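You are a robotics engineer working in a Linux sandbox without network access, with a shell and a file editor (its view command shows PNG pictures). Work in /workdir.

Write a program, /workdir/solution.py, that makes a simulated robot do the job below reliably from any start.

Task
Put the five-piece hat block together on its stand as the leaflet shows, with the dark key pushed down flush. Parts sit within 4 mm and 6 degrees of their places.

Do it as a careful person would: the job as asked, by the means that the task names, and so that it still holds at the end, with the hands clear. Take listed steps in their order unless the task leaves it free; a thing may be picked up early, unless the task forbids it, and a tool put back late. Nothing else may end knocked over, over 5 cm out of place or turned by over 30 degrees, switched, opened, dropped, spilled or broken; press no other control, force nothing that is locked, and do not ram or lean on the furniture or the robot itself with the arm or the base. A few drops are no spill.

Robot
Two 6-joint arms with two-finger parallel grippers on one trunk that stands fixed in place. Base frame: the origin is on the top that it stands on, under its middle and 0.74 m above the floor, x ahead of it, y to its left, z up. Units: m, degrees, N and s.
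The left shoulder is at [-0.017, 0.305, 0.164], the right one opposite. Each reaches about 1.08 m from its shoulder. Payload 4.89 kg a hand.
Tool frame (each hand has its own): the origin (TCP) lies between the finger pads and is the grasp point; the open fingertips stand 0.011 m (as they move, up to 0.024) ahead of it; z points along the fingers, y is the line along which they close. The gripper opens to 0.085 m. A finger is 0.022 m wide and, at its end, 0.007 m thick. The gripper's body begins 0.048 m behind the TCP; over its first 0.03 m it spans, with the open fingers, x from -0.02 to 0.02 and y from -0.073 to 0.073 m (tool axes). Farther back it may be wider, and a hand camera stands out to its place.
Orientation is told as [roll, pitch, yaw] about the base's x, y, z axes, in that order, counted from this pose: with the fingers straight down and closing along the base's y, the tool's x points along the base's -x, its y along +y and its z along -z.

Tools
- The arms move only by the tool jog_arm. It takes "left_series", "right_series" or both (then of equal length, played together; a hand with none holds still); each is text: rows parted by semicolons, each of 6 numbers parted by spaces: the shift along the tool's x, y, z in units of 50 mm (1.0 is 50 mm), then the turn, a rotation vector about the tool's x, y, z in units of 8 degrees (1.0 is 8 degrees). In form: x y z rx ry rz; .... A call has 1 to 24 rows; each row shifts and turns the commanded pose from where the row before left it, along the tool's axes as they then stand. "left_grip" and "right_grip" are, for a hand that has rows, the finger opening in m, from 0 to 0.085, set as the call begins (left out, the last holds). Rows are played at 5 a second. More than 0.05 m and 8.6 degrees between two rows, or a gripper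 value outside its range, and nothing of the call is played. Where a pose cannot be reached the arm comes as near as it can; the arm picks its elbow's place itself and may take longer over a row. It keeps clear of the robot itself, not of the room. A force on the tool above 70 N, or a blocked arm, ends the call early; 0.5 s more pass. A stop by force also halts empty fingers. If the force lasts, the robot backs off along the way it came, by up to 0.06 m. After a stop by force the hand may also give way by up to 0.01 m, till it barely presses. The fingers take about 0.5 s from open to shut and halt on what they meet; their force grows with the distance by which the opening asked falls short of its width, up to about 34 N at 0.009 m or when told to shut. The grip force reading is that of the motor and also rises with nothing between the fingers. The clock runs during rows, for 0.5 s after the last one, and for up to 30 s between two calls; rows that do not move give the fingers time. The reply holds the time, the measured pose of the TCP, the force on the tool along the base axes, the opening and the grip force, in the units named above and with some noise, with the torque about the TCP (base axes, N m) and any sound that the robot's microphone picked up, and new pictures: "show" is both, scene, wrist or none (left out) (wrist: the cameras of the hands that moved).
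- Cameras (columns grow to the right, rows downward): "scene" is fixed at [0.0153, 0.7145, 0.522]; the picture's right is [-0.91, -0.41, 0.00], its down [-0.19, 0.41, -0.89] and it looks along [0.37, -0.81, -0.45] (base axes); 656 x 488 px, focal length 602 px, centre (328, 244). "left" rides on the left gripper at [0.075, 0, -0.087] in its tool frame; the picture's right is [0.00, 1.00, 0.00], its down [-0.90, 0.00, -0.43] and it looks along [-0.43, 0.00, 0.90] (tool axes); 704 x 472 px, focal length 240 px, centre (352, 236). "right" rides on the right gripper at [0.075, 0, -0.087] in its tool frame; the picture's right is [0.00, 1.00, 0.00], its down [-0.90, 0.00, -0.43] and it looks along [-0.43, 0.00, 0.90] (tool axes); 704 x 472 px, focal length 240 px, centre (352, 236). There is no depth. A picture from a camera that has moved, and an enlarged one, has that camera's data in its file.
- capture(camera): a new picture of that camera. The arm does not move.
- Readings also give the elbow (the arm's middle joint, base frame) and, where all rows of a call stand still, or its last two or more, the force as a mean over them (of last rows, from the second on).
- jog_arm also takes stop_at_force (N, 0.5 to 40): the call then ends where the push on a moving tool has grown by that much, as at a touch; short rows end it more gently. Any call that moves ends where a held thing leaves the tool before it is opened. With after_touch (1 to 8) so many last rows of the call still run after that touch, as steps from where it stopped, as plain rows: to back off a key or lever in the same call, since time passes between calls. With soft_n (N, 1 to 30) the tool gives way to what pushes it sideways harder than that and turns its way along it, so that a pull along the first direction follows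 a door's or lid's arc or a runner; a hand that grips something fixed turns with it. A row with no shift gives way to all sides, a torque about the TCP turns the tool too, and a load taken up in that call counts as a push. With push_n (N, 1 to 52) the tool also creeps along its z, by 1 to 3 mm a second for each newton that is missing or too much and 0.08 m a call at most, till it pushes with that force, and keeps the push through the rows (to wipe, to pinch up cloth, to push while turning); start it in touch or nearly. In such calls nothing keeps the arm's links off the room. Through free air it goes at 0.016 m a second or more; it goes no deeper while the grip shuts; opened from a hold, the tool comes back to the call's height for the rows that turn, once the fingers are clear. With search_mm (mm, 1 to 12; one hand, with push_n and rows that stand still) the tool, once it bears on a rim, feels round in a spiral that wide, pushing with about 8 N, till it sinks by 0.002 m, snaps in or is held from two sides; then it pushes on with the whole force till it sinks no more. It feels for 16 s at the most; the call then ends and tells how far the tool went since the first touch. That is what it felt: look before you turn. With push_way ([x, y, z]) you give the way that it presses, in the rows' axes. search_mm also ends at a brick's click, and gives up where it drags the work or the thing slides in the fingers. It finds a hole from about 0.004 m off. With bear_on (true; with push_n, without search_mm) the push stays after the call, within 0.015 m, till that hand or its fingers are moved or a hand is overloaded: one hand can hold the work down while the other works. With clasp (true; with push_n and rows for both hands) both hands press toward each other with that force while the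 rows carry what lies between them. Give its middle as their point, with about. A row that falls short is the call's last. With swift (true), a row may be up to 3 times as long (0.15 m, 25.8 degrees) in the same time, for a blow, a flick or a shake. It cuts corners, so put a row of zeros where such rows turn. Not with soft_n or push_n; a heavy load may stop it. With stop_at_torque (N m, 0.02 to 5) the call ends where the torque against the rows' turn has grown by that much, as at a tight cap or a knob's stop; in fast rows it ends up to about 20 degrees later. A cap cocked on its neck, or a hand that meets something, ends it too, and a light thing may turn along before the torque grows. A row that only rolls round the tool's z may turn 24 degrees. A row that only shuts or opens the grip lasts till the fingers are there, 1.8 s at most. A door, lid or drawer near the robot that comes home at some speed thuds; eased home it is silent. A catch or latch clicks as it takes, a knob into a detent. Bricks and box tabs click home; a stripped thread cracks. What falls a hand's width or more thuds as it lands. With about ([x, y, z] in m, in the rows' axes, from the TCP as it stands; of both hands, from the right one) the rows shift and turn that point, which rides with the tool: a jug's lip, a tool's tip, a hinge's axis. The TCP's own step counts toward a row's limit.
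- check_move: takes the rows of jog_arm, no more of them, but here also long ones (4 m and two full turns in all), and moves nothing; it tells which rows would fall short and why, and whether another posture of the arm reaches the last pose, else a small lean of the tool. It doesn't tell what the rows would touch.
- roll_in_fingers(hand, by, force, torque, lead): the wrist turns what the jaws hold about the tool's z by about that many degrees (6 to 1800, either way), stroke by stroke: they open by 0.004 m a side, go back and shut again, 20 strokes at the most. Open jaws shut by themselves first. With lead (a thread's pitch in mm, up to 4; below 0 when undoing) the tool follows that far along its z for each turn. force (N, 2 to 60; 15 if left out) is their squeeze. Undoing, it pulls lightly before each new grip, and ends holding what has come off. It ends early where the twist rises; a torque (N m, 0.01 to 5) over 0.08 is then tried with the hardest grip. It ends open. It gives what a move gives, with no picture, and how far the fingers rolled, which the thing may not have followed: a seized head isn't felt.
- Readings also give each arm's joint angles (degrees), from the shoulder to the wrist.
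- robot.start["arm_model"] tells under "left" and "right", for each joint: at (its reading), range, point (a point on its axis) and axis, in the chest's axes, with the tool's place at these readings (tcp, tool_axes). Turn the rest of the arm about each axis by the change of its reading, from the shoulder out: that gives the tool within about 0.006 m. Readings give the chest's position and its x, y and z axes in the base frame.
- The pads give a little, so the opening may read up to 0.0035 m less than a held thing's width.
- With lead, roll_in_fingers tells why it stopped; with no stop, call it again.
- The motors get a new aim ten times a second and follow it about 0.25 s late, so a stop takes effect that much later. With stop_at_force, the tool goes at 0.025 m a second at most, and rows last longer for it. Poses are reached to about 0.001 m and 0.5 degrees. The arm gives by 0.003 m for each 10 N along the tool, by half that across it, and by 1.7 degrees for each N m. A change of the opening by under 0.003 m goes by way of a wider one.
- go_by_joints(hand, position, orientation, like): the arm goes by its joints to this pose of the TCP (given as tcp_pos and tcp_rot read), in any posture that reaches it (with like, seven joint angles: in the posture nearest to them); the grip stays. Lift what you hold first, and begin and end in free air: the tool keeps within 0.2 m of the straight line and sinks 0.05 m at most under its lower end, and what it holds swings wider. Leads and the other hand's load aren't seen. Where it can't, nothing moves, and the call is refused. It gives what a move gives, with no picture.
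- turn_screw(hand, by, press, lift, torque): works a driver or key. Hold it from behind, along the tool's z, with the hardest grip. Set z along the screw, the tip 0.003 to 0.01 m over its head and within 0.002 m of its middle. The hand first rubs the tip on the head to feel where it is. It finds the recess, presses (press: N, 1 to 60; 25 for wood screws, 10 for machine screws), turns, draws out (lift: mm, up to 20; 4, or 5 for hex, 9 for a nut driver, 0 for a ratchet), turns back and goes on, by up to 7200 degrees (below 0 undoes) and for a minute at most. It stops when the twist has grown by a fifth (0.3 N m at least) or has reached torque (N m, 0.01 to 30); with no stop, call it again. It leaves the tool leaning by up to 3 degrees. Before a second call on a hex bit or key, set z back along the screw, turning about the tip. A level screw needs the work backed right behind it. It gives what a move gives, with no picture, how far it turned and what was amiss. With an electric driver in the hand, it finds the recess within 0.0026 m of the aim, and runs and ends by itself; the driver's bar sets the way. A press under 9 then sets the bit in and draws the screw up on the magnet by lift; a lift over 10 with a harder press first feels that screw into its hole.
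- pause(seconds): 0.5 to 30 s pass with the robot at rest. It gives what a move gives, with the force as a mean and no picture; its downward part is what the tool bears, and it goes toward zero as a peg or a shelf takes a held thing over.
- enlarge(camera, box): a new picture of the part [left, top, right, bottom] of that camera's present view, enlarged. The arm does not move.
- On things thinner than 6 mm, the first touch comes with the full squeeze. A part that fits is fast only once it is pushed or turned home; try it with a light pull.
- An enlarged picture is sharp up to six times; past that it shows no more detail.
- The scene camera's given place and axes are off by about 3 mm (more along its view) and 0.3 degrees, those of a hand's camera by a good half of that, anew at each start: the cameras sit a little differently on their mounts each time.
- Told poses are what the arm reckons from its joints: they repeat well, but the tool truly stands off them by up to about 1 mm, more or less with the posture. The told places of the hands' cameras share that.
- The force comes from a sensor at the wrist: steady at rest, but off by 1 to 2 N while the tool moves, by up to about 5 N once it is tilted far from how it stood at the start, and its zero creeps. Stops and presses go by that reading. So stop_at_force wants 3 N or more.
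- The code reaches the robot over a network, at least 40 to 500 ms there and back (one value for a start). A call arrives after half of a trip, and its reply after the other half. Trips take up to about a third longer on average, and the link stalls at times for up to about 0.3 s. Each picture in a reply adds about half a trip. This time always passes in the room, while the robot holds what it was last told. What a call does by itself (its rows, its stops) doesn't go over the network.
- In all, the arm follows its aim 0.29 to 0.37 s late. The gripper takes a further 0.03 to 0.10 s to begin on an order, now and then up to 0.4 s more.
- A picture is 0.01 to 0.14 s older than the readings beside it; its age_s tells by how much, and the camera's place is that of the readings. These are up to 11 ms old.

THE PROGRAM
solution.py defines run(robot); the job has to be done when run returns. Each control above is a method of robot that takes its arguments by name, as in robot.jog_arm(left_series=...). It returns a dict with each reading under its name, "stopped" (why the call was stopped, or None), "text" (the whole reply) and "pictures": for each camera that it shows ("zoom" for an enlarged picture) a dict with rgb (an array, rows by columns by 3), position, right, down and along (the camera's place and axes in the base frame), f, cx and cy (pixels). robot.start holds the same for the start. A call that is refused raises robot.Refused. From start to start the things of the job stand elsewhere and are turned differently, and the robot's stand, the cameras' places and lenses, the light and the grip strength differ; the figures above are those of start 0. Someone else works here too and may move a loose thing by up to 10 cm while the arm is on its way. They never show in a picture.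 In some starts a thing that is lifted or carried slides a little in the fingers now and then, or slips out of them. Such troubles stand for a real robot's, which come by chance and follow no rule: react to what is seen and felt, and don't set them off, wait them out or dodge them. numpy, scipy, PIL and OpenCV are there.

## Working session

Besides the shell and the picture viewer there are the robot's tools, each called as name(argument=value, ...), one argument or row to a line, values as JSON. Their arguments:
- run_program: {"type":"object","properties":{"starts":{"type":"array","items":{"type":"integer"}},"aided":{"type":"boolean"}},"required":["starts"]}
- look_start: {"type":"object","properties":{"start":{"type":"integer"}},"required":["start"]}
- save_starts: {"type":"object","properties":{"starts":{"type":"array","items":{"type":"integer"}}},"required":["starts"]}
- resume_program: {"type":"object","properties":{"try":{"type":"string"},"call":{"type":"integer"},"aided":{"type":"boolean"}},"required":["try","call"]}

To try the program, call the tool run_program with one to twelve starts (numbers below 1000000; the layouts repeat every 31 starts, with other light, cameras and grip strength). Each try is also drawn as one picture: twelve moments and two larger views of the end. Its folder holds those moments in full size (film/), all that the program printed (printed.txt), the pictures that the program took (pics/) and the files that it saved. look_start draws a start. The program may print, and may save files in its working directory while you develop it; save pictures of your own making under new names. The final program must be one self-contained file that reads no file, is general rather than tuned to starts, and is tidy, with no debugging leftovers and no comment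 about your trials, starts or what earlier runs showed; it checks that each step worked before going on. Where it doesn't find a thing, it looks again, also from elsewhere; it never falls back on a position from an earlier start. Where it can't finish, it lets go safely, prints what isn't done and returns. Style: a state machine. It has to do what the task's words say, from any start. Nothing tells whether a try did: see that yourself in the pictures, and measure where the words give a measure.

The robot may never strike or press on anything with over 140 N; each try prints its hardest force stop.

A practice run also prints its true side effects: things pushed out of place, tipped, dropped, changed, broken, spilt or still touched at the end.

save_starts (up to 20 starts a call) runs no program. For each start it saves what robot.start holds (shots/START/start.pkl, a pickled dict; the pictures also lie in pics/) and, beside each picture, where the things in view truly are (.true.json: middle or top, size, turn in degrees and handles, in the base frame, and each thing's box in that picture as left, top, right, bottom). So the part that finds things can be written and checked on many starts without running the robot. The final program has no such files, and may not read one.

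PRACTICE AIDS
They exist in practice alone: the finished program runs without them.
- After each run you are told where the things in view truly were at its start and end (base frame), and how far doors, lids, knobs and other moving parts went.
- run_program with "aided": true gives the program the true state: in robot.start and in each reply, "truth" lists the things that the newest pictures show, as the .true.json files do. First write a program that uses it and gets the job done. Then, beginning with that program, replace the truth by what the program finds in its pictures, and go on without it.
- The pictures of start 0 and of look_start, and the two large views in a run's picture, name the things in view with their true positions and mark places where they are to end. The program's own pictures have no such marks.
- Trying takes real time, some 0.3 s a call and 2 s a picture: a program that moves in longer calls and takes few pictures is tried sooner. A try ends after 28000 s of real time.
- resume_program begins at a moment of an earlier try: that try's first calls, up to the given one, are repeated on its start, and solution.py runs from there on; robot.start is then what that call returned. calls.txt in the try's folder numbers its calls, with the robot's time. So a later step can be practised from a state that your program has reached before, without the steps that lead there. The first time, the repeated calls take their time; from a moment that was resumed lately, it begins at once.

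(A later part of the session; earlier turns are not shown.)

```bash
cd /workdir; cat lg.sh; ./lg.sh 040_start275 | head -150 | cut -c1-220
```

```text
#!/bin/bash
sed -e 's/stopped in row \([0-9]*\) ([a-z]* hand): the force on the tool changed by as much as was asked; the commanded pose now lies on the row.s line, as far along as the tool got/TOUCH@\1/' -e "s/'stop_at_force'/saf/" -e 's/ c \[[^]]*\]//' -e 's/  */ /g' runs/$1/log.txt
== find real 0s cpu 0s
 search leaflet 9 (604.3 77.0 0.0|-0.0 -0.0 -1.2) [587. 77. 133.] m0.54 2.7s
 search stand 9 (319.1 59.0 -0.0|-0.0 0.0 7.9) [319. 59. 15.] m0.49 2.7s
 search long piece 9 (379.1 -190.6 8.6|0.5 -0.2 0.3) [ 379. -140. 64.] m0.55 3.7s
 search long piece 9 (342.0 -393.0 5.8|0.2 3.9 -91.2) [ 393. -398. 61.] m0.47 3.7s
 search piece board 9 (349.5 -238.4 -0.0|0.1 0.0 0.0) [ 350. -238. 4.] m0.63 2.6s
 search collar board 9 (348.9 337.2 -0.0|-0.0 0.0 0.0) [349. 337. 4.] m0.67 2.5s
 search collar 9 (348.9 335.2 5.6|0.2 0.1 0.3) [349. 335. 18.] m0.48 3.0s
 search short piece 9 (147.9 -188.4 24.1|-89.6 1.2 55.5) [ 138. -105. 23.] m0.61 3.5s
 search short piece 9 (332.4 -290.4 9.8|-0.4 0.0 54.1) [ 369. -239. 65.] m0.51 3.7s
 search key 9 (95.3 -284.4 34.2|-116.3 88.0 -121.4) [ 150. -289. 33.] m0.52 2.7s
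 search peg 9 (348.5 337.1 3.4|0.3 -0.5 -15.7) [348. 337. 27.] m0.45 2.2s
 fit#0 [0, 1, 2, 3, 4, 5, 6, 7, 8]
 leafle q0.72/3.35 (605.3 77.5 0.5|-0.0 -0.0 -1.2) d [0.9 0.5 0.5] [ 0. -0. -0.]
 stand q0.49/11.78 (317.8 59.4 0.1|-0.0 0.1 7.5) d [-1.2 0.4 0.1] [-0. 0.1 -0.3]
 long p q0.61/3.44 (379.2 -190.2 8.4|0.5 0.0 0.2) d [ 0.4 0.4 -0.1] [ 0. 0.2 -0.1]
 long p q0.56/3.99 (343.4 -392.6 6.9|0.2 3.7 -91.2) d [1.4 0.7 1. ] [-0.2 0. 0. ]
 piece q0.75/9.45 (349.3 -235.0 -0.3|0.1 0.0 0.1) d [-0.3 3.4 -0.3] [0. 0. 0.1]
 collar q0.78/10.09 (348.3 335.3 -0.4|-0.1 0.1 0.1) d [-0.6 -1.9 -0.4] [-0. 0. 0.1]
 collar q0.52/8.67 (348.4 335.6 8.6|1.0 0.6 1.5) d [-0.4 0.3 2.9] [0.8 0.5 1.2]
 short q0.65/2.63 (146.2 -188.3 23.4|-89.2 1.3 55.4) d [-1.6 0.1 -0.4] [ 0.2 0.4 -0.1]
 short q0.58/1.60 (332.6 -290.4 8.0|0.2 -0.5 54.0) d [ 0.4 -0.7 -1.3] [ 0.7 0.2 -0.1]
 key q0.55/4.21 (92.9 -285.2 33.7|-119.4 88.4 -124.4) d [-2.4 -0.7 -0.4] [ 0.3 -0.1 0.1]
 peg q0.54/0.63 (348.5 334.7 8.0|-0.8 -0.3 -5.5) d [ 0.2 -2. 4.6] [-1. 0.4 10.1]
 mounts [-1.8 0.4 -2.2 -0. 0.1 -0.2] [ 1. 2.4 -1.9 -0. 0.2 -0. ]
 at call 31
== choose real 241s cpu 40s
 plan left peg 12 ('seat', '(348.3 335.4 59.3|180.0 0.8 106.6)', '(317.8 59.4 6.1|-0.0 -0.1 -142.5)', 'cost 1.6', 0.041999999999999996) 0.4s
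== prepare real 242s cpu 40s
 fit#1 [9, 10]
 peg q0.73/0.16 (349.7 335.9 9.1|0.4 0.1 -75.9) d [1.1 0.8 1.1] [ 1. -0.2 -2.5]
 fit#2 [9, 10]
 peg q0.73/0.16 (349.1 335.9 8.0|-0.0 0.0 -77.1) d [-0.6 0.1 0. ] [ 0. 0. -1.2]
 confirm#3 [] sta0.67/5.1 col0.68/4.3 col0.56/9.6 sho0.58/2.1 peg0.59/3.8
 plan left peg 12 ('seat', '(349.1 335.9 59.4|-180.0 -0.0 62.7)', '(317.8 59.4 6.1|0.1 0.1 67.5)', 'cost 1.3', 0.041999999999999996) 0.4s
== approach real 294s cpu 42s
 play left 3 {} grip 0.042 -> None tcp [348.6 305.8 109.4] miss [0. 0.1 0. ] F [ 1.4 -1.8 0.4] w 0.042
 fit#4 [12]
 peg q0.61/0.09 (349.1 335.8 8.0|-0.0 -0.1 122.7) d [ 0. -0.1 0. ] [0. 0. 0.]
 at call 48
== take real 305s cpu 42s
 play left 12 {saf: 6} -> None tcp [349.9 335.8 58.7] miss [ 0.8 -0. -0.7] F [ 0.3 -0.6 0.4] w 0.042
 play left 1 {} grip 0.020 -> None tcp [349.4 336. 58.5] miss [ 0. -0.1 0. ] F [-0.2 -0.7 0.2] w 0.0199
 play left 3 {} grip 0.000 -> None tcp [349.4 336. 58.5] miss [0. 0. 0.] F [-0.1 -0.8 0.3] w 0.0161
== carry real 321s cpu 42s
 at call 56
== put real 330s cpu 42s
 fit#5 [13]
 peg q0.57/0.07 (315.9 58.8 64.1|0.9 0.7 67.1) d [-0.4 0.1 -0.2] [-0.3 0.9 -0. ]
 stand q0.79/1.23 (319.0 59.7 0.1|-0.0 0.1 7.5) d [1.2 0.3 0. ] [ 0. -0. -0.]
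 play left 5 {saf: 6} -> None tcp [319.2 59.7 88.1] miss [-0.2 0.3 -0.7] F [ 0.2 -0.5 -0.1] w 0.0161
 fit#6 [14]
 peg q0.51/0.07 (319.3 60.1 37.8|-0.6 -0.2 67.5) d [0. 0.1 0.1] [-0.1 -0.5 -0. ]
 stand q0.80/1.07 (318.4 59.8 0.1|-0.0 0.1 7.5) d [-0.6 0.1 0. ] [ 0. -0. -0.]
 play left 1 {saf: 8} -> None tcp [319.8 59.3 88.8] miss [ 0.7 -0.1 0.1] F [-0.2 -0.5 -0.5] w 0.0161
 play left 2 {saf: 8} -> None tcp [319.1 59.3 83.8] miss [ 0. -0.1 0.1] F [ 0. -0.6 -0.1] w 0.0161
 play left 18 {saf: 6, 'soft_n': 4} -> TOUCH@16 tcp [319.1 59.5 56.6] miss [0.2 0.2 7.9] F [0.2 0.3 1.6] w 0.0161
== release real 356s cpu 43s
 play left 3 {} grip 0.028 -> None tcp [319.1 59.6 56.6] miss [0. 0.1 0. ] F [0.4 0. 0.5] w 0.0287
== check real 360s cpu 43s
 play left 3 {} grip 0.085 -> None tcp [318.5 59.7 126.9] miss [ 0. 0. -0.1] F [-0.2 -0.5 -0.1] w 0.085
 fit#7 [15, 16]
 stand q0.77/3.28 (318.6 59.7 0.1|-0.0 0.1 7.2) d [ 0.2 -0.1 0. ] [ 0. -0. -0.2]
 fit#8 [15, 16]
 stand q0.78/3.13 (319.0 59.9 0.2|-0.0 0.1 7.3) d [0.4 0.2 0. ] [ 0. -0. 0.1]
 peg q0.64/0.15 (318.4 59.9 5.9|0.0 0.3 67.4) d [-0.2 0.2 -0.2] [ 0. -0. 0.1]
 confirm#9 [] sta0.69/12.1 pie0.73/3.0 col0.64/6.2 col0.52/8.4 sho0.77/7.2 peg0.50/3.3
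 at call 83
== choose real 382s cpu 44s
 plan left collar 1 ('seat', '(401.2 261.1 38.1|178.8 -0.0 -152.0)', '(319.0 59.9 24.2|-0.0 0.1 7.3)', 'cost 1.1', 0.038) 0.1s
== prepare real 382s cpu 44s
 fit#10 [18, 19]
 collar q0.65/2.90 (349.0 335.2 9.0|0.2 -0.0 -0.3) d [ 0.5 -0.2 0.4] [-0.9 -0.6 -1.8]
 fit#11 [18, 19]
 collar q0.65/2.92 (348.8 334.9 8.0|0.0 -0.0 -0.3) d [-0.3 -0.3 0. ] [ 0. -0. -0.]
 confirm#12 [] sta0.67/5.6 col0.79/8.2 col0.52/13.4
 plan left collar 1 ('seat', '(398.9 259.3 39.4|-180.0 -0.0 26.2)', '(319.0 59.9 24.2|-0.0 0.1 7.3)', 'cost 0.9', 0.038) 0.1s
== approach real 417s cpu 45s
 play left 3 {} grip 0.038 -> None tcp [401.3 372.6 162.3] miss [ 0. 0. -0.1] F [-0.4 -0.3 0.7] w 0.0381
 fit#13 [21]
 collar q0.65/1.16 (349.4 335.4 8.3|0.3 0.1 0.3) d [0.6 0.4 0.2] [0.3 0.1 0.6]
 at call 100
== take real 438s cpu 45s
 play left 12 {saf: 6} -> None tcp [400.1 259.7 39.8] miss [-0.2 -0.5 0.6] F [-0.2 -0.3 0.8] w 0.0381
 play left 1 {} grip 0.016 -> None tcp [399.9 259.6 39.5] miss [0. 0. 0.] F [ 0. -0.8 0.6] w 0.0161
 play left 3 {} grip 0.000 -> None tcp [399.9 259.6 39.5] miss [0. 0. 0.] F [-0.5 0.1 0. ] w 0.0129
== carry real 459s cpu 45s
 at call 108
== put real 469s cpu 45s
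 fit#14 [22]
 collar q0.62/0.79 (319.7 59.5 72.9|0.6 0.0 7.5) d [ 0.1 0.1 -0.4] [0.5 0. 0.2]
 stand q0.79/0.79 (317.9 60.0 0.2|-0.0 0.1 7.4) d [-1.1 0. 0. ] [ 0. -0. 0.1]
 play left 6 {saf: 6} -> None tcp [377.3 -8.6 72.8] miss [0.3 0.4 0. ] F [ 0. -0.7 0. ] w 0.0129
 fit#15 [23]
 collar q0.57/0.78 (318.2 60.2 38.8|0.0 0.0 7.5) d [-0.1 -0. -1.6] [ 0. -0.2 0.1]
 stand q0.40/0.62 (321.1 59.2 0.2|-0.0 0.1 5.1) d [ 3.2 -0.8 0. ] [-0. 0. -2.2]
!! Setback: the stand is not seen where it should be
 at call 113
== recover real 486s cpu 47s
== carry real 492s cpu 47s
 at call 118
== put real 510s cpu 47s
 fit#16 [24]
 collar q0.63/0.79 (349.1 336.0 60.2|0.2 0.2 0.4) d [0.1 0.1 1.5] [-0. 0.1 0. ]
 play left 6 {saf: 6} -> None tcp [399.8 258.9 55.9] miss [ 0.4 -0.5 -0.7] F [-0.3 -0.6 -0.7] w 0.0129
 fit#17 [25]
 collar q0.67/0.61 (349.5 334.9 24.5|0.2 0.1 0.3) d [-0. -0. 0.9] [-0.1 -0.1 -0.1]
 play left 1 {saf: 8} -> None tcp [399.7 259. 56. ] miss [ 0.1 -0.5 0.4] F [-0.2 -0.7 -0.7] w 0.0129
 play left 2 {saf: 8} -> None tcp [399.9 259.6 49.4] miss [ 0.3 0.1 -0.2] F [-0.2 -0.4 -0.9] w 0.0129
 play left 10 {saf: 6, 'soft_n': 4} -> TOUCH@9 tcp [399.8 259.5 39.5] miss [-0.1 0. 7.9] F [ 0.6 -0.3 0.9] w 0.0129
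== release real 544s cpu 48s
 play left 3 {} grip 0.025 -> None tcp [399.8 259.5 39.5] miss [0. 0. 0.] F [ 0.4 -0.3 0.7] w 0.0248
== review real 547s cpu 48s
 confirm#18 [] lea0.79/3.7 sta0.60/33.2 lon0.63/22.5 lon0.66/15.0 pie0.75/23.0 col0.73/15.0 col0.51/24.1 sho0.73/20.7 sho0.70/17.5 key0.59/32.2 peg0.47/12.1
 fit#19 [26, 27, 28, 29]
 stand q0.59/4.61 (318.3 58.6 0.2|-0.0 0.1 7.9) d [-2.8 -0.7 -0. ] [-0. 0. 2.8]
== find real 586s cpu 50s
 at call 149
== choose real 586s cpu 50s
 plan left collar 1 ('seat', '(400.5 260.2 39.3|179.7 0.3 -153.2)', '(318.3 58.6 24.2|-0.0 0.1 7.9)', 'cost 1.0', 0.038) 0.1s
== prepare real 587s cpu 51s
 fit#20 [30, 31]
 collar q0.59/2.92 (349.6 335.3 9.6|0.3 -0.2 -0.1) d [-0.1 -0.2 1.4] [-0.1 -0. -0.5]
 fit#21 [30, 31]
 collar q0.59/2.92 (349.5 335.3 8.0|0.0 -0.0 -0.2) d [-0.1 0. 0. ] [ 0. -0. -0.]
 plan left collar 1 ('seat', '(399.8 259.8 39.4|180.0 0.0 -153.7)', '(318.3 58.6 24.2|-0.0 0.1 7.9)', 'cost 0.8', 0.038) 0.1s
== approach real 614s cpu 51s
 play left 3 {} grip 0.038 -> None tcp [270.2 177. 95.8] miss [0. 0. 0.] F [-2.8 -2. -1. ] w 0.0381
 fit#22 [32]
 collar q0.67/1.24 (349.8 334.8 8.3|0.3 -0.3 -0.8) d [ 0.2 -0.6 0.3] [ 0.3 -0.3 -0.6]
 at call 165
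== take real 633s cpu 51s
 play left 12 {saf: 6} -> None tcp [399.3 258.6 38.8] miss [ 0.3 0. -0.7] F [ 0.2 -0.3 0.8] w 0.0381
 play left 1 {} grip 0.016 -> None tcp [398.5 259. 39.5] miss [0. 0. 0.] F [ 0. -0.2 0.6] w 0.0164
 play left 3 {} grip 0.000 -> None tcp [398.5 258.9 39.2] miss [ 0. -0.1 -0.3] F [-0.3 -0.7 0.8] w 0.0129
== carry real 655s cpu 51s
 at call 173
== put real 665s cpu 51s
 fit#23 [33]
 collar q0.70/0.69 (317.7 58.9 71.6|0.3 4.1 6.4) d [ 0.3 0.3 -0.7] [-0.1 4. -1.2]
 stand q0.80/0.79 (318.2 58.3 0.2|-0.0 0.1 7.6) d [-0.1 -0.2 0. ] [ 0. 0. -0.3]
 play left 5 {saf: 6} -> None tcp [377.6 -8.1 75.7] miss [ 0.2 0.3 -0.3] F [ 0.1 -0.2 -0.6] w 0.0129
 fit#24 [34]
 collar q0.68/0.68 (318.3 58.7 40.5|0.3 0.0 7.1) d [0.2 0.2 0. ] [ 0.1 -0.2 -0.9]
 stand q0.82/0.48 (318.4 59.0 0.2|-0.0 0.1 7.4) d [0.2 0.7 0. ] [-0. 0. -0.2]
 play left 1 {saf: 8} -> None tcp [378.4 -7.5 75.7] miss [ 0.1 -0.3 -0.1] F [-0.4 -0.7 -0.5] w 0.0129
 play left 2 {saf: 8} -> None tcp [378.5 -6.5 68.7] miss [ 0.2 0.7 -0.1] F [-0.4 -0.7 -1.5] w 0.0129
 play left 9 {saf: 6, 'soft_n': 4} -> TOUCH@8 tcp [378.8 -7.7 59.5] miss [0. 0.1 7.4] F [ 0.6 -0.6 0.8] w 0.0133
== release real 705s cpu 53s
 play left 3 {} grip 0.025 -> None tcp [378.8 -7.7 59.5] miss [0. 0. 0.] F [-0.2 -0.8 0.2] w 0.0252
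```

```bash
cd /workdir; ./lg.sh 040_start275 > /tmp/l275.txt; wc -l /tmp/l275.txt; grep -n '!!\|^== ' /tmp/l275.txt | awk '{printf "%s | ", $0} END {print ""}' | sed 's/ real [0-9]*s cpu [0-9]*s//g' | cut -c1-4500
```

```text
1690 /tmp/l275.txt
1:== find | 27:== choose | 29:== prepare | 36:== approach | 41:== take | 45:== carry | 47:== put | 58:== release | 60:== check | 69:== choose | 71:== prepare | 78:== approach | 83:== take | 87:== carry | 89:== put | 97:!! Setback: the stand is not seen where it should be | 99:== recover | 100:== carry | 102:== put | 111:== release | 113:== review | 117:== find | 119:== choose | 121:== prepare | 127:== approach | 132:== take | 136:== carry | 138:== put | 149:== release | 151:== check | 161:== choose | 167:== prepare | 174:== approach | 179:== take | 183:== carry | 185:== put | 197:== release | 199:== check | 210:== choose | 238:== prepare | 243:== approach | 248:== take | 252:== carry | 254:== put | 263:== release | 266:== choose | 277:== prepare | 282:== approach | 287:== take | 291:== carry | 293:== put | 302:== release | 305:== choose | 307:== prepare | 314:== approach | 319:== take | 323:== carry | 325:== put | 337:== release | 339:== check | 357:!! The collar is not quite in its place. | 358:!! The short piece is not quite in its place. | 361:== choose | 628:== prepare | 634:== approach | 639:== take | 643:== carry | 645:== put | 654:== release | 657:== choose | 797:== prepare | 803:== approach | 808:== take | 812:== carry | 814:== put | 823:== release | 826:== choose | 828:== prepare | 834:== approach | 839:== take | 843:== carry | 845:== put | 856:== release | 858:== check | 868:== choose | 870:== prepare | 877:== approach | 882:== take | 886:== carry | 888:== put | 900:== release | 902:== check | 913:== choose | 915:== prepare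 | 922:== approach | 927:== take | 931:== carry | 933:== put | 945:== release | 947:== check | 959:== choose | 961:== prepare | 968:== approach | 973:== take | 977:== carry | 979:== put | 990:== release | 992:== check | 1005:== choose | 1007:== prepare | 1012:== approach | 1017:== take | 1021:== carry | 1023:== put | 1034:== release | 1036:== check | 1050:== choose | 1052:== prepare | 1057:== approach | 1062:== take | 1066:== carry | 1068:== put | 1099:!! Setback: the key would not go in | 1101:== recover | 1102:== carry | 1104:== put | 1113:== release | 1115:== review | 1119:== find | 1121:== choose | 1123:== prepare | 1129:== approach | 1134:== take | 1138:== carry | 1140:== put | 1171:!! Setback: the key would not go in | 1173:== recover | 1174:== carry | 1176:== put | 1185:== release | 1187:== review | 1191:== find | 1193:== choose | 1195:== prepare | 1201:== approach | 1206:== take | 1210:== carry | 1212:== put | 1243:!! Setback: the key would not go in | 1245:== recover | 1246:== carry | 1248:== put | 1257:== release | 1259:== review | 1263:== find | 1265:== choose | 1267:== prepare | 1273:== approach | 1278:== take | 1282:== carry | 1284:== put | 1316:!! Setback: the key would not go in | 1318:== recover | 1319:== carry | 1321:== put | 1330:== release | 1332:== review | 1336:== find | 1338:== choose | 1340:== prepare | 1346:== approach | 1351:== take | 1355:== carry | 1357:== put | 1388:== release | 1391:== press | 1398:== check | 1422:!! The key is not where it was. | 1423:!! Setback: the hat block does not look as it should | 1425:== recover | 1427:== review | 1431:== find | 1442:!! Setback: not found: key | 1444:== recover | 1446:== review | 1450:== find | 1460:!! Setback: not found: key | 1462:== recover | 1464:== review | 1468:== find | 1481:!! Setback: not found: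 key | 1483:== recover | 1485:== review | 1489:== find | 1499:!! Setback: not found: key | 1501:== recover | 1503:== review | 1507:== find | 1518:!! Setback: not found: key | 1520:== recover | 1522:== review | 1526:== find | 1537:!! Setback: not found: key | 1539:== recover | 1541:== review | 1545:== find | 1556:!! Setback: not found: key | 1558:== recover | 1560:== review | 1564:== find | 1574:!! Setback: not found: key | 1576:== recover | 1578:== review | 1582:== find | 1593:!! Setback: not found: key | 1595:== recover | 1597:== review | 1601:== find | 1612:!! Setback: not found: key | 1614:== recover | 1616:== review | 1620:== find | 1631:!! Setback: not found: key | 1633:== recover | 1635:== review | 1639:== find | 1650:!! Setback: not found: key | 1652:== recover | 1654:== review | 1658:== find | 1669:!! Setback: not found: key | 1671:== recover | 1673:== review | 1677:== find | 1688:!! Setback: not found: key | 1689:== finish | 1690:!! Not done, still to be put in place: key. | 
```

View /workdir/runs/040_start275/film.png

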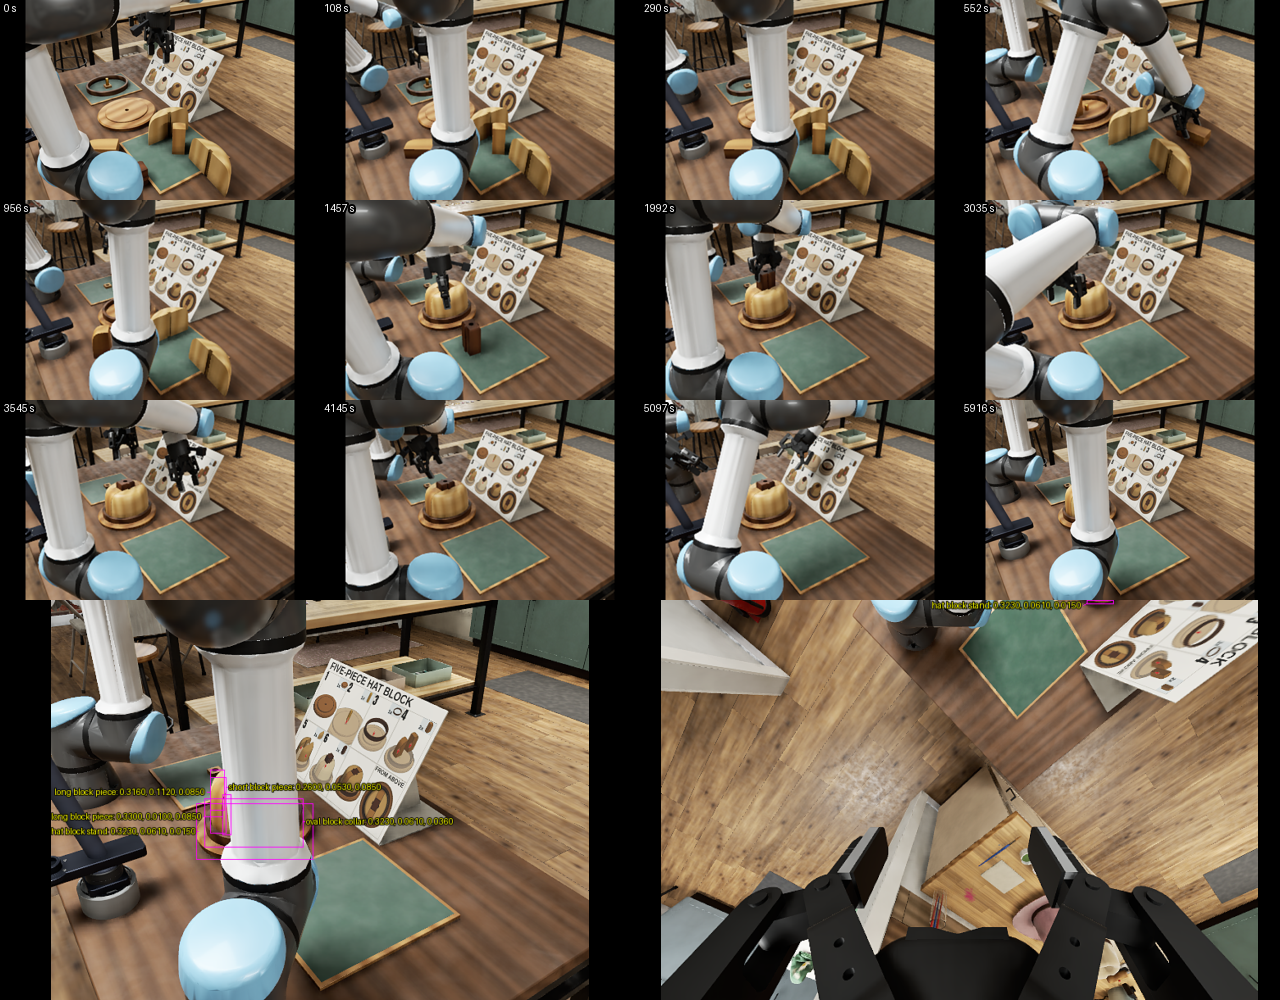

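```bash
cd /workdir; cat src/a_head.py; sed -n 300,326p src/h_job.py
```

```text
"""Assembles the five-piece hat block on its stand.

The leaflet's order is: brass peg, oval collar, two short pieces, two long pieces, dark key.
Things are found by fitting edge models to the hand cameras' pictures, every motion is checked
against a model of both arms and of the table, and the job itself is the state machine in Job.
Lengths are in metres and angles in degrees, unless a line says otherwise. Poses are 4x4 matrices.
"""
import itertools
from contextlib import contextmanager
from dataclasses import dataclass

import cv2
import numpy as np
from scipy.linalg import block_diag
from scipy.spatial import ConvexHull
from scipy.spatial.distance import cdist
from scipy.spatial.transform import Rotation

MM = 0.001
UP = np.array([0.0, 0.0, 1.0])
HANDS = ("left", "right")


# ---------------------------------------------------------------------------------------------
# Poses
# ---------------------------------------------------------------------------------------------

def pose_of(place=(0, 0, 0), axes=None):
    pose = np.eye(4)
    pose[:3, 3] = place
    if axes is not None:
        pose[:3, :3] = axes
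    return pose


def shift(x=0.0, y=0.0, z=0.0):
    return pose_of((x, y, z))


def turn(order, *angles):
    return pose_of(axes=Rotation.from_euler(order, np.squeeze(angles), degrees=True).as_matrix())


def inverse(pose):
    return pose_of(-pose[:3, :3].T @ pose[:3, 3], pose[:3, :3].T)


def apply(pose, points):
    return np.asarray(points) @ pose[:3, :3].T + pose[:3, 3]


def unit(vectors):
    return vectors / (np.linalg.norm(vectors, axis=-1, keepdims=True) + 1e-12)


def dot(a, b):
    return (a * b).sum(-1)


def nudged(pose, twist, pivot):
    """The pose shifted by twist[:3] and turned about the pivot by twist[3:] (radians)."""
    axes = cv2.Rodrigues(np.asarray(twist[3:], float))[0]
    return pose_of(pivot + twist[:3] - axes @ pivot, axes) @ pose


def twist_between(start, end, point=(0, 0, 0)):
    """The shift of a point of the frame, and the frame's turn (radians), from start to end."""
    spin = Rotation.from_matrix(end[:3, :3] @ start[:3, :3].T).as_rotvec()
    return np.r_[apply(end, point) - apply(start, point), spin]


def gap(start, end, point=(0, 0, 0)):
    """Distance and angle between two poses."""
    twist = twist_between(start, end, point)
    return np.linalg.norm(twist[:3]), np.degrees(np.linalg.norm(twist[3:]))


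def straight(start, end, steps):
    """Poses on the straight way from start (left out) to end."""
    twist = twist_between(start, end)
    return [nudged(start, twist * k / steps, start[:3, 3]) for k in range(1, steps + 1)]


def tilt_of(pose):
    return np.degrees(np.arccos(np.clip(pose[2, 2], -1, 1)))


def heading_of(pose):
    return np.degrees(np.arctan2(pose[1, 0], pose[0, 0]))


FINGERS_DOWN = turn("y", 180)

            self.transfer = way(part)
            if self.transfer:
                return self.prepare
        print(f"There is no way to take the {due[0].shape.name}.")
        self.impasses += 1
        return self.look_again if self.impasses < MOST_IMPASSES else self.finish

    def look_again(self):
        """Measure the next parts and their neighbours from close by, and give every grip another chance."""
        self.forget_misses()
        centres = [part.centre for part in self.due]
        for part in self.parts:
            if part.seat is None and cdist([part.centre], centres).min() < 0.16:
                arm, idle = self.arms_for(part)
                self.cell.park(idle)
                if not self.inspect(arm, part):
                    self.lose(part)
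                    break
        return self.find

    def forget_misses(self):
        for arm in self.cell.arms:
            arm.misses.clear()

    def prepare(self):
        """Measure the part from close by, and plan its move again."""
        cell, move = self.cell, self.transfer
```

```bash
cd /workdir; sed -n '1036,1100p;1357,1443p' /tmp/l275.txt | cut -c1-200
```

```text
== check real 3866s cpu 1833s
 play right 3 {} grip 0.085 -> None tcp [329.6 10.4 183.7] miss [ 0. 0. -0.1] F [-0.2 0.6 0. ] w 0.0847
 fit#108 [126, 127]
 stand q0.66/5.09 (322.0 61.5 0.1|-0.0 0.1 7.3) d [ 0.9 0.6 -0. ] [-0. -0. -0.4]
 fit#109 [126, 127]
 stand q0.68/1.37 (322.1 61.0 0.1|-0.0 0.1 8.1) d [ 0.1 -0.5 -0. ] [ 0. -0. 0.7]
 peg q0.27/0.01 (321.2 61.3 5.9|-0.2 0.1 67.5) d [-0.2 -0.4 0. ] [ 0. -0. -0.]
 collar q0.64/1.09 (321.5 61.1 24.1|0.1 -0.1 7.4) d [ 0.1 -0.7 0.3] [-0. -0.1 0.6]
 short q0.79/0.38 (321.8 61.0 29.9|-0.1 -0.3 7.6) d [0.1 0.1 0.3] [-0.1 -0.2 -0.4]
 short q0.68/0.49 (321.2 61.3 29.7|-0.1 -0.5 -172.4) d [-0.1 0.3 0.1] [ 0.1 0.2 -0.5]
 long p q0.71/0.87 (322.2 61.2 30.1|0.2 0.1 7.9) d [-0.2 -0. 0.1] [ 0.2 0.1 -0.1]
 long p q0.72/0.91 (321.4 60.4 30.0|0.1 -0.1 -172.3) d [-0.2 -0.3 0.2] [-0.3 0. 0.4]
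 confirm#110 [] sta0.54/5.7 lon0.60/3.6 lon0.66/3.5 col0.78/7.3 col0.46/4.7 sho0.71/2.8 sho0.69/3.1
 at call 782
== choose real 3891s cpu 1834s
 plan right key 1 ('seat', '(187.3 -293.3 38.6|-177.1 -60.8 172.5)', '(322.1 61.0 30.1|-0.0 0.1 8.1)', 'cost 10.1', 0.08) 0.2s
== prepare real 3892s cpu 1834s
 fit#111 [129, 130, 131]
 key q0.62/2.17 (94.4 -285.8 31.4|-172.7 89.2 -177.5) d [ 1.6 -0.5 -2.3] [ 1.3 -0.1 0.1]
 confirm#112 [] pie0.88/5.5 key0.53/10.2
 plan right key 1 ('seat', '(188.9 -293.8 36.2|-179.8 -60.8 175.0)', '(322.1 61.0 30.1|-0.0 0.1 8.1)', 'cost 9.9', 0.08) 0.2s
== approach real 3920s cpu 1835s
 play right 3 {} grip 0.080 -> None tcp [ 232.3 -282.6 135.1] miss [0. 0. 0.] F [ 0.3 -0.4 1.4] w 0.0801
 fit#113 [133]
 key q0.55/0.51 (93.2 -285.9 32.8|174.7 87.8 170.6) d [-1.2 0.6 0.1] [0.4 1.3 0.7]
 at call 804
== take real 3931s cpu 1836s
 play right 12 {saf: 6} -> None tcp [ 188.9 -292.1 35.5] miss [1.1 0.7 0.1] F [ 4.3 -2.9 2.5] w 0.0801
 play right 1 {} grip 0.058 -> None tcp [ 188.3 -293.1 35.2] miss [-0.1 0. 0. ] F [ 3.9 -3.2 1.9] w 0.0581
 play right 3 {} grip 0.000 -> None tcp [ 188.5 -293. 35.3] miss [0.2 0.1 0.1] F [ 4.7 -3.3 2. ] w 0.0542
== carry real 3941s cpu 1836s
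 at call 816
== put real 3961s cpu 1836s
 fit#114 [134]
 key q0.52/0.39 (322.9 62.0 170.2|-0.1 -0.5 9.7) d [-0.7 0. -0.4] [-0.1 -0.2 1.5]
 stand q0.65/1.27 (322.6 60.3 0.1|-0.0 0.1 7.9) d [ 0.6 -0.7 0. ] [-0. -0. -0.2]
 play right 4 {saf: 6} -> None tcp [317.8 59.7 243.4] miss [ 0.1 0.2 -0.5] F [-1.2 1.9 -3.3] w 0.0542
 fit#115 [135]
 key q0.56/0.39 (322.1 60.5 147.8|-0.2 0.3 8.3) d [-0.6 0. -0. ] [-0. -0. 0.3]
 stand q0.66/1.14 (322.3 60.5 0.1|-0.0 0.1 8.0) d [-0.4 0.1 0. ] [-0. -0. 0.1]
 play right 1 {saf: 8} -> None tcp [318. 59.5 244.1] miss [ 0.1 -0.1 0.2] F [-1. 2.2 -3.5] w 0.0542
 play right 2 {saf: 8} -> None tcp [317.7 59. 238.4] miss [-0.2 -0.6 -0.5] F [-1.2 2.1 -3. ] w 0.0542
 play right 37 {saf: 6, 'soft_n': 4} -> TOUCH@6 tcp [317.5 59.6 234.8] miss [ 0.2 0.1 68.9] F [-0.9 1.7 -1. ] w 0.0542
 fit#116 [136]
 key q0.55/0.39 (321.1 60.1 148.3|-0.2 0.5 7.9) d [-0.3 0.1 -0.1] [ 0.1 0.1 -0. ]
 stand q0.65/1.14 (321.9 60.3 0.1|-0.0 0.1 8.0) d [-0.4 -0.1 0. ] [-0. -0. 0.]
 play right 1 {saf: 6} -> None tcp [317.5 59.7 243.6] miss [-0.3 0.3 -0.4] F [-1.3 1.6 -4. ] w 0.0542
 fit#117 [137]
 key q0.56/0.39 (322.4 60.7 147.9|-0.1 -0.5 8.0) d [-0.2 0. 0.2] [ 0. -0.3 0.2]
 stand q0.67/1.12 (321.8 60.7 0.1|-0.0 0.1 8.0) d [-0. 0.3 0. ] [-0. 0. 0.]
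 play right 1 {saf: 8} -> None tcp [318.4 60.4 244.3] miss [0.3 0.6 0.5] F [-1.2 1.5 -3.5] w 0.0542
 play right 2 {saf: 8} -> None tcp [318. 59.4 238.2] miss [-0.1 -0.4 -0.6] F [-1. 2.1 -3.3] w 0.0542
 play right 37 {saf: 6, 'soft_n': 4} -> TOUCH@6 tcp [318.4 59.9 235. ] miss [-0.3 0.7 69.1] F [-0.4 1.8 -0.9] w 0.0542
 fit#118 [138]
 key q0.55/0.39 (321.5 60.5 147.8|-0.2 0.6 8.1) d [-0.3 0. -0.1] [-0.1 0.2 0. ]
 stand q0.65/1.13 (321.5 60.5 0.1|-0.0 0.1 8.0) d [-0.4 -0.2 0. ] [-0. -0. 0.]
 play right 1 {saf: 6} -> None tcp [317.4 60.5 244.1] miss [-0.5 1. 0.1] F [-1.2 1.9 -4.1] w 0.0542
 fit#119 [139]
 key q0.55/0.39 (321.6 61.4 148.3|-0.3 -0.2 8.2) d [-0.1 0. 0. ] [-0.1 -0.1 0.1]
 stand q0.66/1.12 (321.5 60.8 0.1|-0.0 0.1 8.0) d [-0. 0.3 0. ] [-0. 0. 0.]
 play right 1 {saf: 8} -> None tcp [318.3 58.9 243.7] miss [ 0.2 -0.9 -0.3] F [-1.8 2. -3.9] w 0.0542
 play right 2 {saf: 8} -> None tcp [318.4 60.3 239.1] miss [0.3 0.5 0.1] F [-0.9 1.8 -2.9] w 0.0542
 play right 37 {saf: 6, 'soft_n': 4} -> TOUCH@5 tcp [318.6 59.7 235.9] miss [ 0.3 -0.7 70. ] F [-0.2 2. -1.5] w 0.0542
!! Setback: the key would not go in
 at call 861
== put real 4791s cpu 1870s
 fit#166 [194]
 key q0.43/0.43 (323.0 58.6 166.1|-2.7 -0.1 8.3) d [-0.1 0.3 -3.9] [-2.4 -0.4 -0.1]
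 stand q0.68/1.96 (322.6 59.6 0.1|-0.0 0.1 8.0) d [-0.1 -0.9 0. ] [ 0. 0. -0.3]
 play right 4 {saf: 6} -> None tcp [324.4 58.1 245.9] miss [ 0.7 -0.1 -0.4] F [ 0.1 0.1 -0.9] w 0.0633
 fit#167 [195]
 key q0.45/0.43 (323.3 59.8 147.8|0.0 0.2 8.2) d [-0.1 0.1 0.1] [-0.2 -0. -0. ]
 stand q0.68/1.97 (322.6 59.7 0.1|-0.0 0.1 8.0) d [0. 0.1 0. ] [ 0. 0. -0.]
 play right 1 {saf: 8} -> None tcp [323.8 58.4 246.1] miss [-0. 0.3 -0.1] F [ 0.2 0.2 -1.5] w 0.0633
 play right 2 {saf: 8} -> None tcp [324.5 57.9 241. ] miss [ 0.7 -0.2 -0.2] F [-0.7 0.4 -1.5] w 0.0633
 play right 37 {saf: 6, 'soft_n': 4} -> TOUCH@6 tcp [323.6 57.4 234.5] miss [-0.1 -0.3 66.3] F [ 0.1 -0.1 -1.7] w 0.0633
 fit#168 [196]
 key q0.44/0.43 (323.0 58.9 148.1|-0.3 -0.1 8.2) d [-0. 0. -0.] [ 0.1 -0. 0. ]
 stand q0.69/1.95 (322.4 59.6 0.1|-0.0 0.1 8.0) d [-0.2 -0.1 0. ] [0. 0. 0.]
 play right 1 {saf: 6} -> None tcp [323.6 57.9 245.7] miss [-0. -0.1 -0.5] F [ 0.3 0. -2.1] w 0.0633
 fit#169 [197]
 key q0.45/0.43 (322.3 59.7 147.9|-0.0 0.2 8.2) d [-0.1 0.1 -0.2] [-0. -0.1 0. ]
 stand q0.68/1.98 (322.4 59.7 0.1|-0.0 0.1 8.0) d [0.1 0.1 0. ] [0. 0. 0.]
 play right 1 {saf: 8} -> None tcp [323.3 57.7 246.8] miss [-0.5 -0.3 0.3] F [ 0.2 0.4 -2.7] w 0.0633
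 play right 2 {saf: 8} -> None tcp [323.7 58. 241.7] miss [-0.1 -0. 0.2] F [-0.5 0.2 -1.5] w 0.0633
 play right 37 {saf: 6, 'soft_n': 4} -> TOUCH@7 tcp [323.4 58.1 234.4] miss [-0.1 -0.1 65.9] F [-0.2 0.2 -1.5] w 0.0633
 fit#170 [198]
 key q0.45/0.43 (323.0 59.4 148.0|-0.3 -0.2 8.3) d [-0.1 0.1 0.2] [-0. -0. 0.1]
 stand q0.69/1.93 (322.5 59.7 0.1|-0.0 0.1 8.0) d [ 0. -0.1 0. ] [ 0. 0. -0.]
 play right 1 {saf: 6} -> None tcp [323.6 57.9 246.7] miss [-0.3 0.1 0.4] F [ 0.7 0.5 -2.3] w 0.0626
 fit#171 [199]
 key q0.45/0.43 (322.3 59.8 148.8|-0.1 0.1 7.8) d [-0. 0.1 -0. ] [ 0. -0. -0.1]
 stand q0.69/1.96 (322.2 59.7 0.2|-0.0 0.1 8.0) d [-0.2 0.1 0. ] [ 0. 0. -0.]
 play right 1 {saf: 8} -> None tcp [324.6 57.5 246.1] miss [ 0.8 -0.4 -0.2] F [ 0. 0.6 -1.7] w 0.0626
 play right 2 {saf: 8} -> None tcp [323.1 57.3 241.6] miss [-0.7 -0.5 0.3] F [ 0.5 0.3 -1.3] w 0.0626
 play right 37 {saf: 6, 'soft_n': 4} -> None tcp [323.5 56.7 168.2] miss [-0.3 -0.4 -0.1] F [-0.2 1.9 -0.5] w 0.0626
== release real 4903s cpu 1875s
 play right 3 {} grip 0.075 -> None tcp [323.7 55.8 167.6] miss [ 0.2 -0.9 -0.6] F [-0.3 0.3 0.5] w 0.0745
 at call 1283
== press real 4908s cpu 1875s
 play right 3 {} grip 0.000 -> None tcp [324.3 53.9 238. ] miss [0.1 0. 0.3] F [-0.5 0.2 -0.3] w 0.0
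 play right 16 {saf: 8} -> TOUCH@11 tcp [322.5 59.8 187.2] miss [ 0.2 0.1 32. ] F [-0.2 -0.3 2. ] w 0.0
 play right 10 {'push_n': 25} -> None tcp [323. 60.1 187.1] miss [ 0.5 0.3 -0.1] F [-1.8 -0.6 23.7] w 0.0
 play right 10 {'push_n': 45} -> None tcp [323.7 60.9 186.9] miss [ 0.7 0.8 -0.2] F [-1.8 -2.7 44.2] w 0.0
 play right 3 {} -> the arm fell short tcp [321.6 58.4 215.6] miss [ -0.7 -1.3 -18.6] F [ 0.5 0.3 -0.1] w 0.0
 call 1289 joints [ 46.9 8. 100.8 108.2 89.6 -51.4]
== check real 4933s cpu 1875s
 play right 3 {} grip 0.085 -> None tcp [321.6 58.3 215.5] miss [ 0. -0.1 -0.1] F [ 0. 0.4 -0.2] w 0.085
 fit#172 [200, 201]
 stand q0.62/4.52 (323.4 60.6 0.1|-0.0 0.1 8.2) d [ 1.2 0.9 -0. ] [-0. 0. 0.2]
 fit#173 [200, 201]
 stand q0.71/1.49 (322.7 60.6 0.1|-0.0 0.2 8.6) d [-0.7 -0. -0.1] [0. 0. 0.4]
 peg q0.00/0.00 (322.6 60.9 5.9|-0.1 0.2 67.6) d [0. 0. 0.] [ 0. 0. -0.]
 collar q0.66/1.31 (323.0 60.3 24.3|0.0 0.2 8.4) d [ 0.1 -0.4 0.1] [-0.1 0.1 0.9]
 short q0.74/0.26 (323.4 60.1 29.4|-0.2 -0.2 8.4) d [ 0.2 0.2 -0.6] [-0. 0.1 0.7]
 short q0.62/0.16 (321.5 60.9 30.0|-0.4 -0.6 -171.3) d [-0.9 -1.3 0.2] [0.3 0. 1. ]
 long p q0.73/0.32 (323.3 61.1 30.1|0.1 0.1 7.9) d [-0.2 0.4 -0.1] [-0.1 0. -0.1]
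 long p q0.64/0.56 (323.3 59.6 29.7|0.3 0.1 -172.5) d [ 0. -0.2 -0.2] [-0.2 -0.2 -0.3]
 key q0.43/0.38 (322.8 60.6 55.1|-0.2 -0.1 6.7) d [-1. 0.1 2.3] [-0.1 -0.3 -1.5]
 fit#174 [200, 201, 202, 203]
 stand q0.66/8.81 (321.9 60.6 0.1|-0.0 0.1 8.2) d [-0.7 0.1 -0. ] [-0. -0. -0.4]
 fit#175 [200, 201, 202, 203]
 stand q0.68/2.91 (322.0 60.5 0.0|-0.0 0.1 8.1) d [ 0. -0.1 -0. ] [ 0. 0. -0.1]
 peg q0.00/0.00 (321.8 61.0 5.9|-0.1 0.2 67.2) d [0. 0. 0.] [0. 0. 0.]
 collar q0.68/2.55 (322.2 60.3 24.1|-0.0 0.0 7.8) d [-0. -0.1 -0.2] [-0.1 -0.1 -0.2]
 short q0.76/0.33 (322.6 60.1 29.7|-0.3 -0.2 8.1) d [-0. 0.1 0.2] [-0.2 0.1 0. ]
 short q0.74/0.58 (321.2 60.6 30.0|0.0 -0.4 -172.3) d [ 0.1 0.6 -0.2] [-0.4 -0.2 -0.6]
 long p q0.77/0.83 (322.3 60.9 30.0|0.1 0.2 7.7) d [-0.4 -0.3 -0. ] [0. 0.1 0.1]
 long p q0.72/1.04 (322.6 59.6 29.9|0.3 -0.0 -172.8) d [ 0.2 -0.1 0.2] [0. 0.1 0.1]
 key q0.29/0.71 (322.7 61.0 56.0|-0.2 -0.2 5.5) d [0.7 0.3 0.9] [-0. -0. -0.7]
!! The key is not where it was.
!! Setback: the hat block does not look as it should
 at call 1308
== recover real 4979s cpu 1877s
 play right 3 {} grip 0.085 -> None tcp [243.1 32.3 211.8] miss [0. 0. 0.] F [-0.3 0.7 -1.1] w 0.085
== review real 4983s cpu 1877s
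 confirm#176 [] lea0.88/4.3 sta0.61/20.0 lon0.54/15.1 lon0.42/17.2 pie0.71/18.6 col0.68/10.6 col0.63/21.0 sho0.51/12.8 sho0.49/12.9 peg0.06/3.5
 fit#177 [204, 205, 206, 207]
 stand q0.53/10.14 (322.0 60.8 0.0|-0.0 0.1 8.2) d [ 0. 0.3 -0. ] [-0. -0. 0.1]
== find real 5020s cpu 1879s
 search key 4 (318.3 58.9 52.4|-0.6 2.5 7.3) [321. 60. 107.] m0.29 1.2s
 search key 3 (323.2 62.5 46.7|0.0 1.0 7.5) [324. 63. 102.] m0.28 1.1s
 search key 8 (320.2 59.0 32.7|-0.3 -0.1 8.0) [320. 59. 88.] m0.33 2.1s
 search key 2 None 0.8s
 search key 12 (320.4 59.3 32.8|-0.2 0.0 7.9) [320. 59. 88.] m0.34 3.3s
 search key 3 (361.8 181.2 59.6|80.8 72.1 52.1) [410. 155. 62.] m0.11 1.2s
 search key 16 (319.7 59.0 32.2|-0.2 0.4 7.9) [320. 59. 87.] m0.35 4.7s
 search key 3 None 1.2s
 search key 20 (320.4 59.1 31.6|-0.4 0.3 7.7) [321. 59. 87.] m0.36 5.9s
 search key 3 None 1.1s
!! Setback: not found: key
 at call 1437
```

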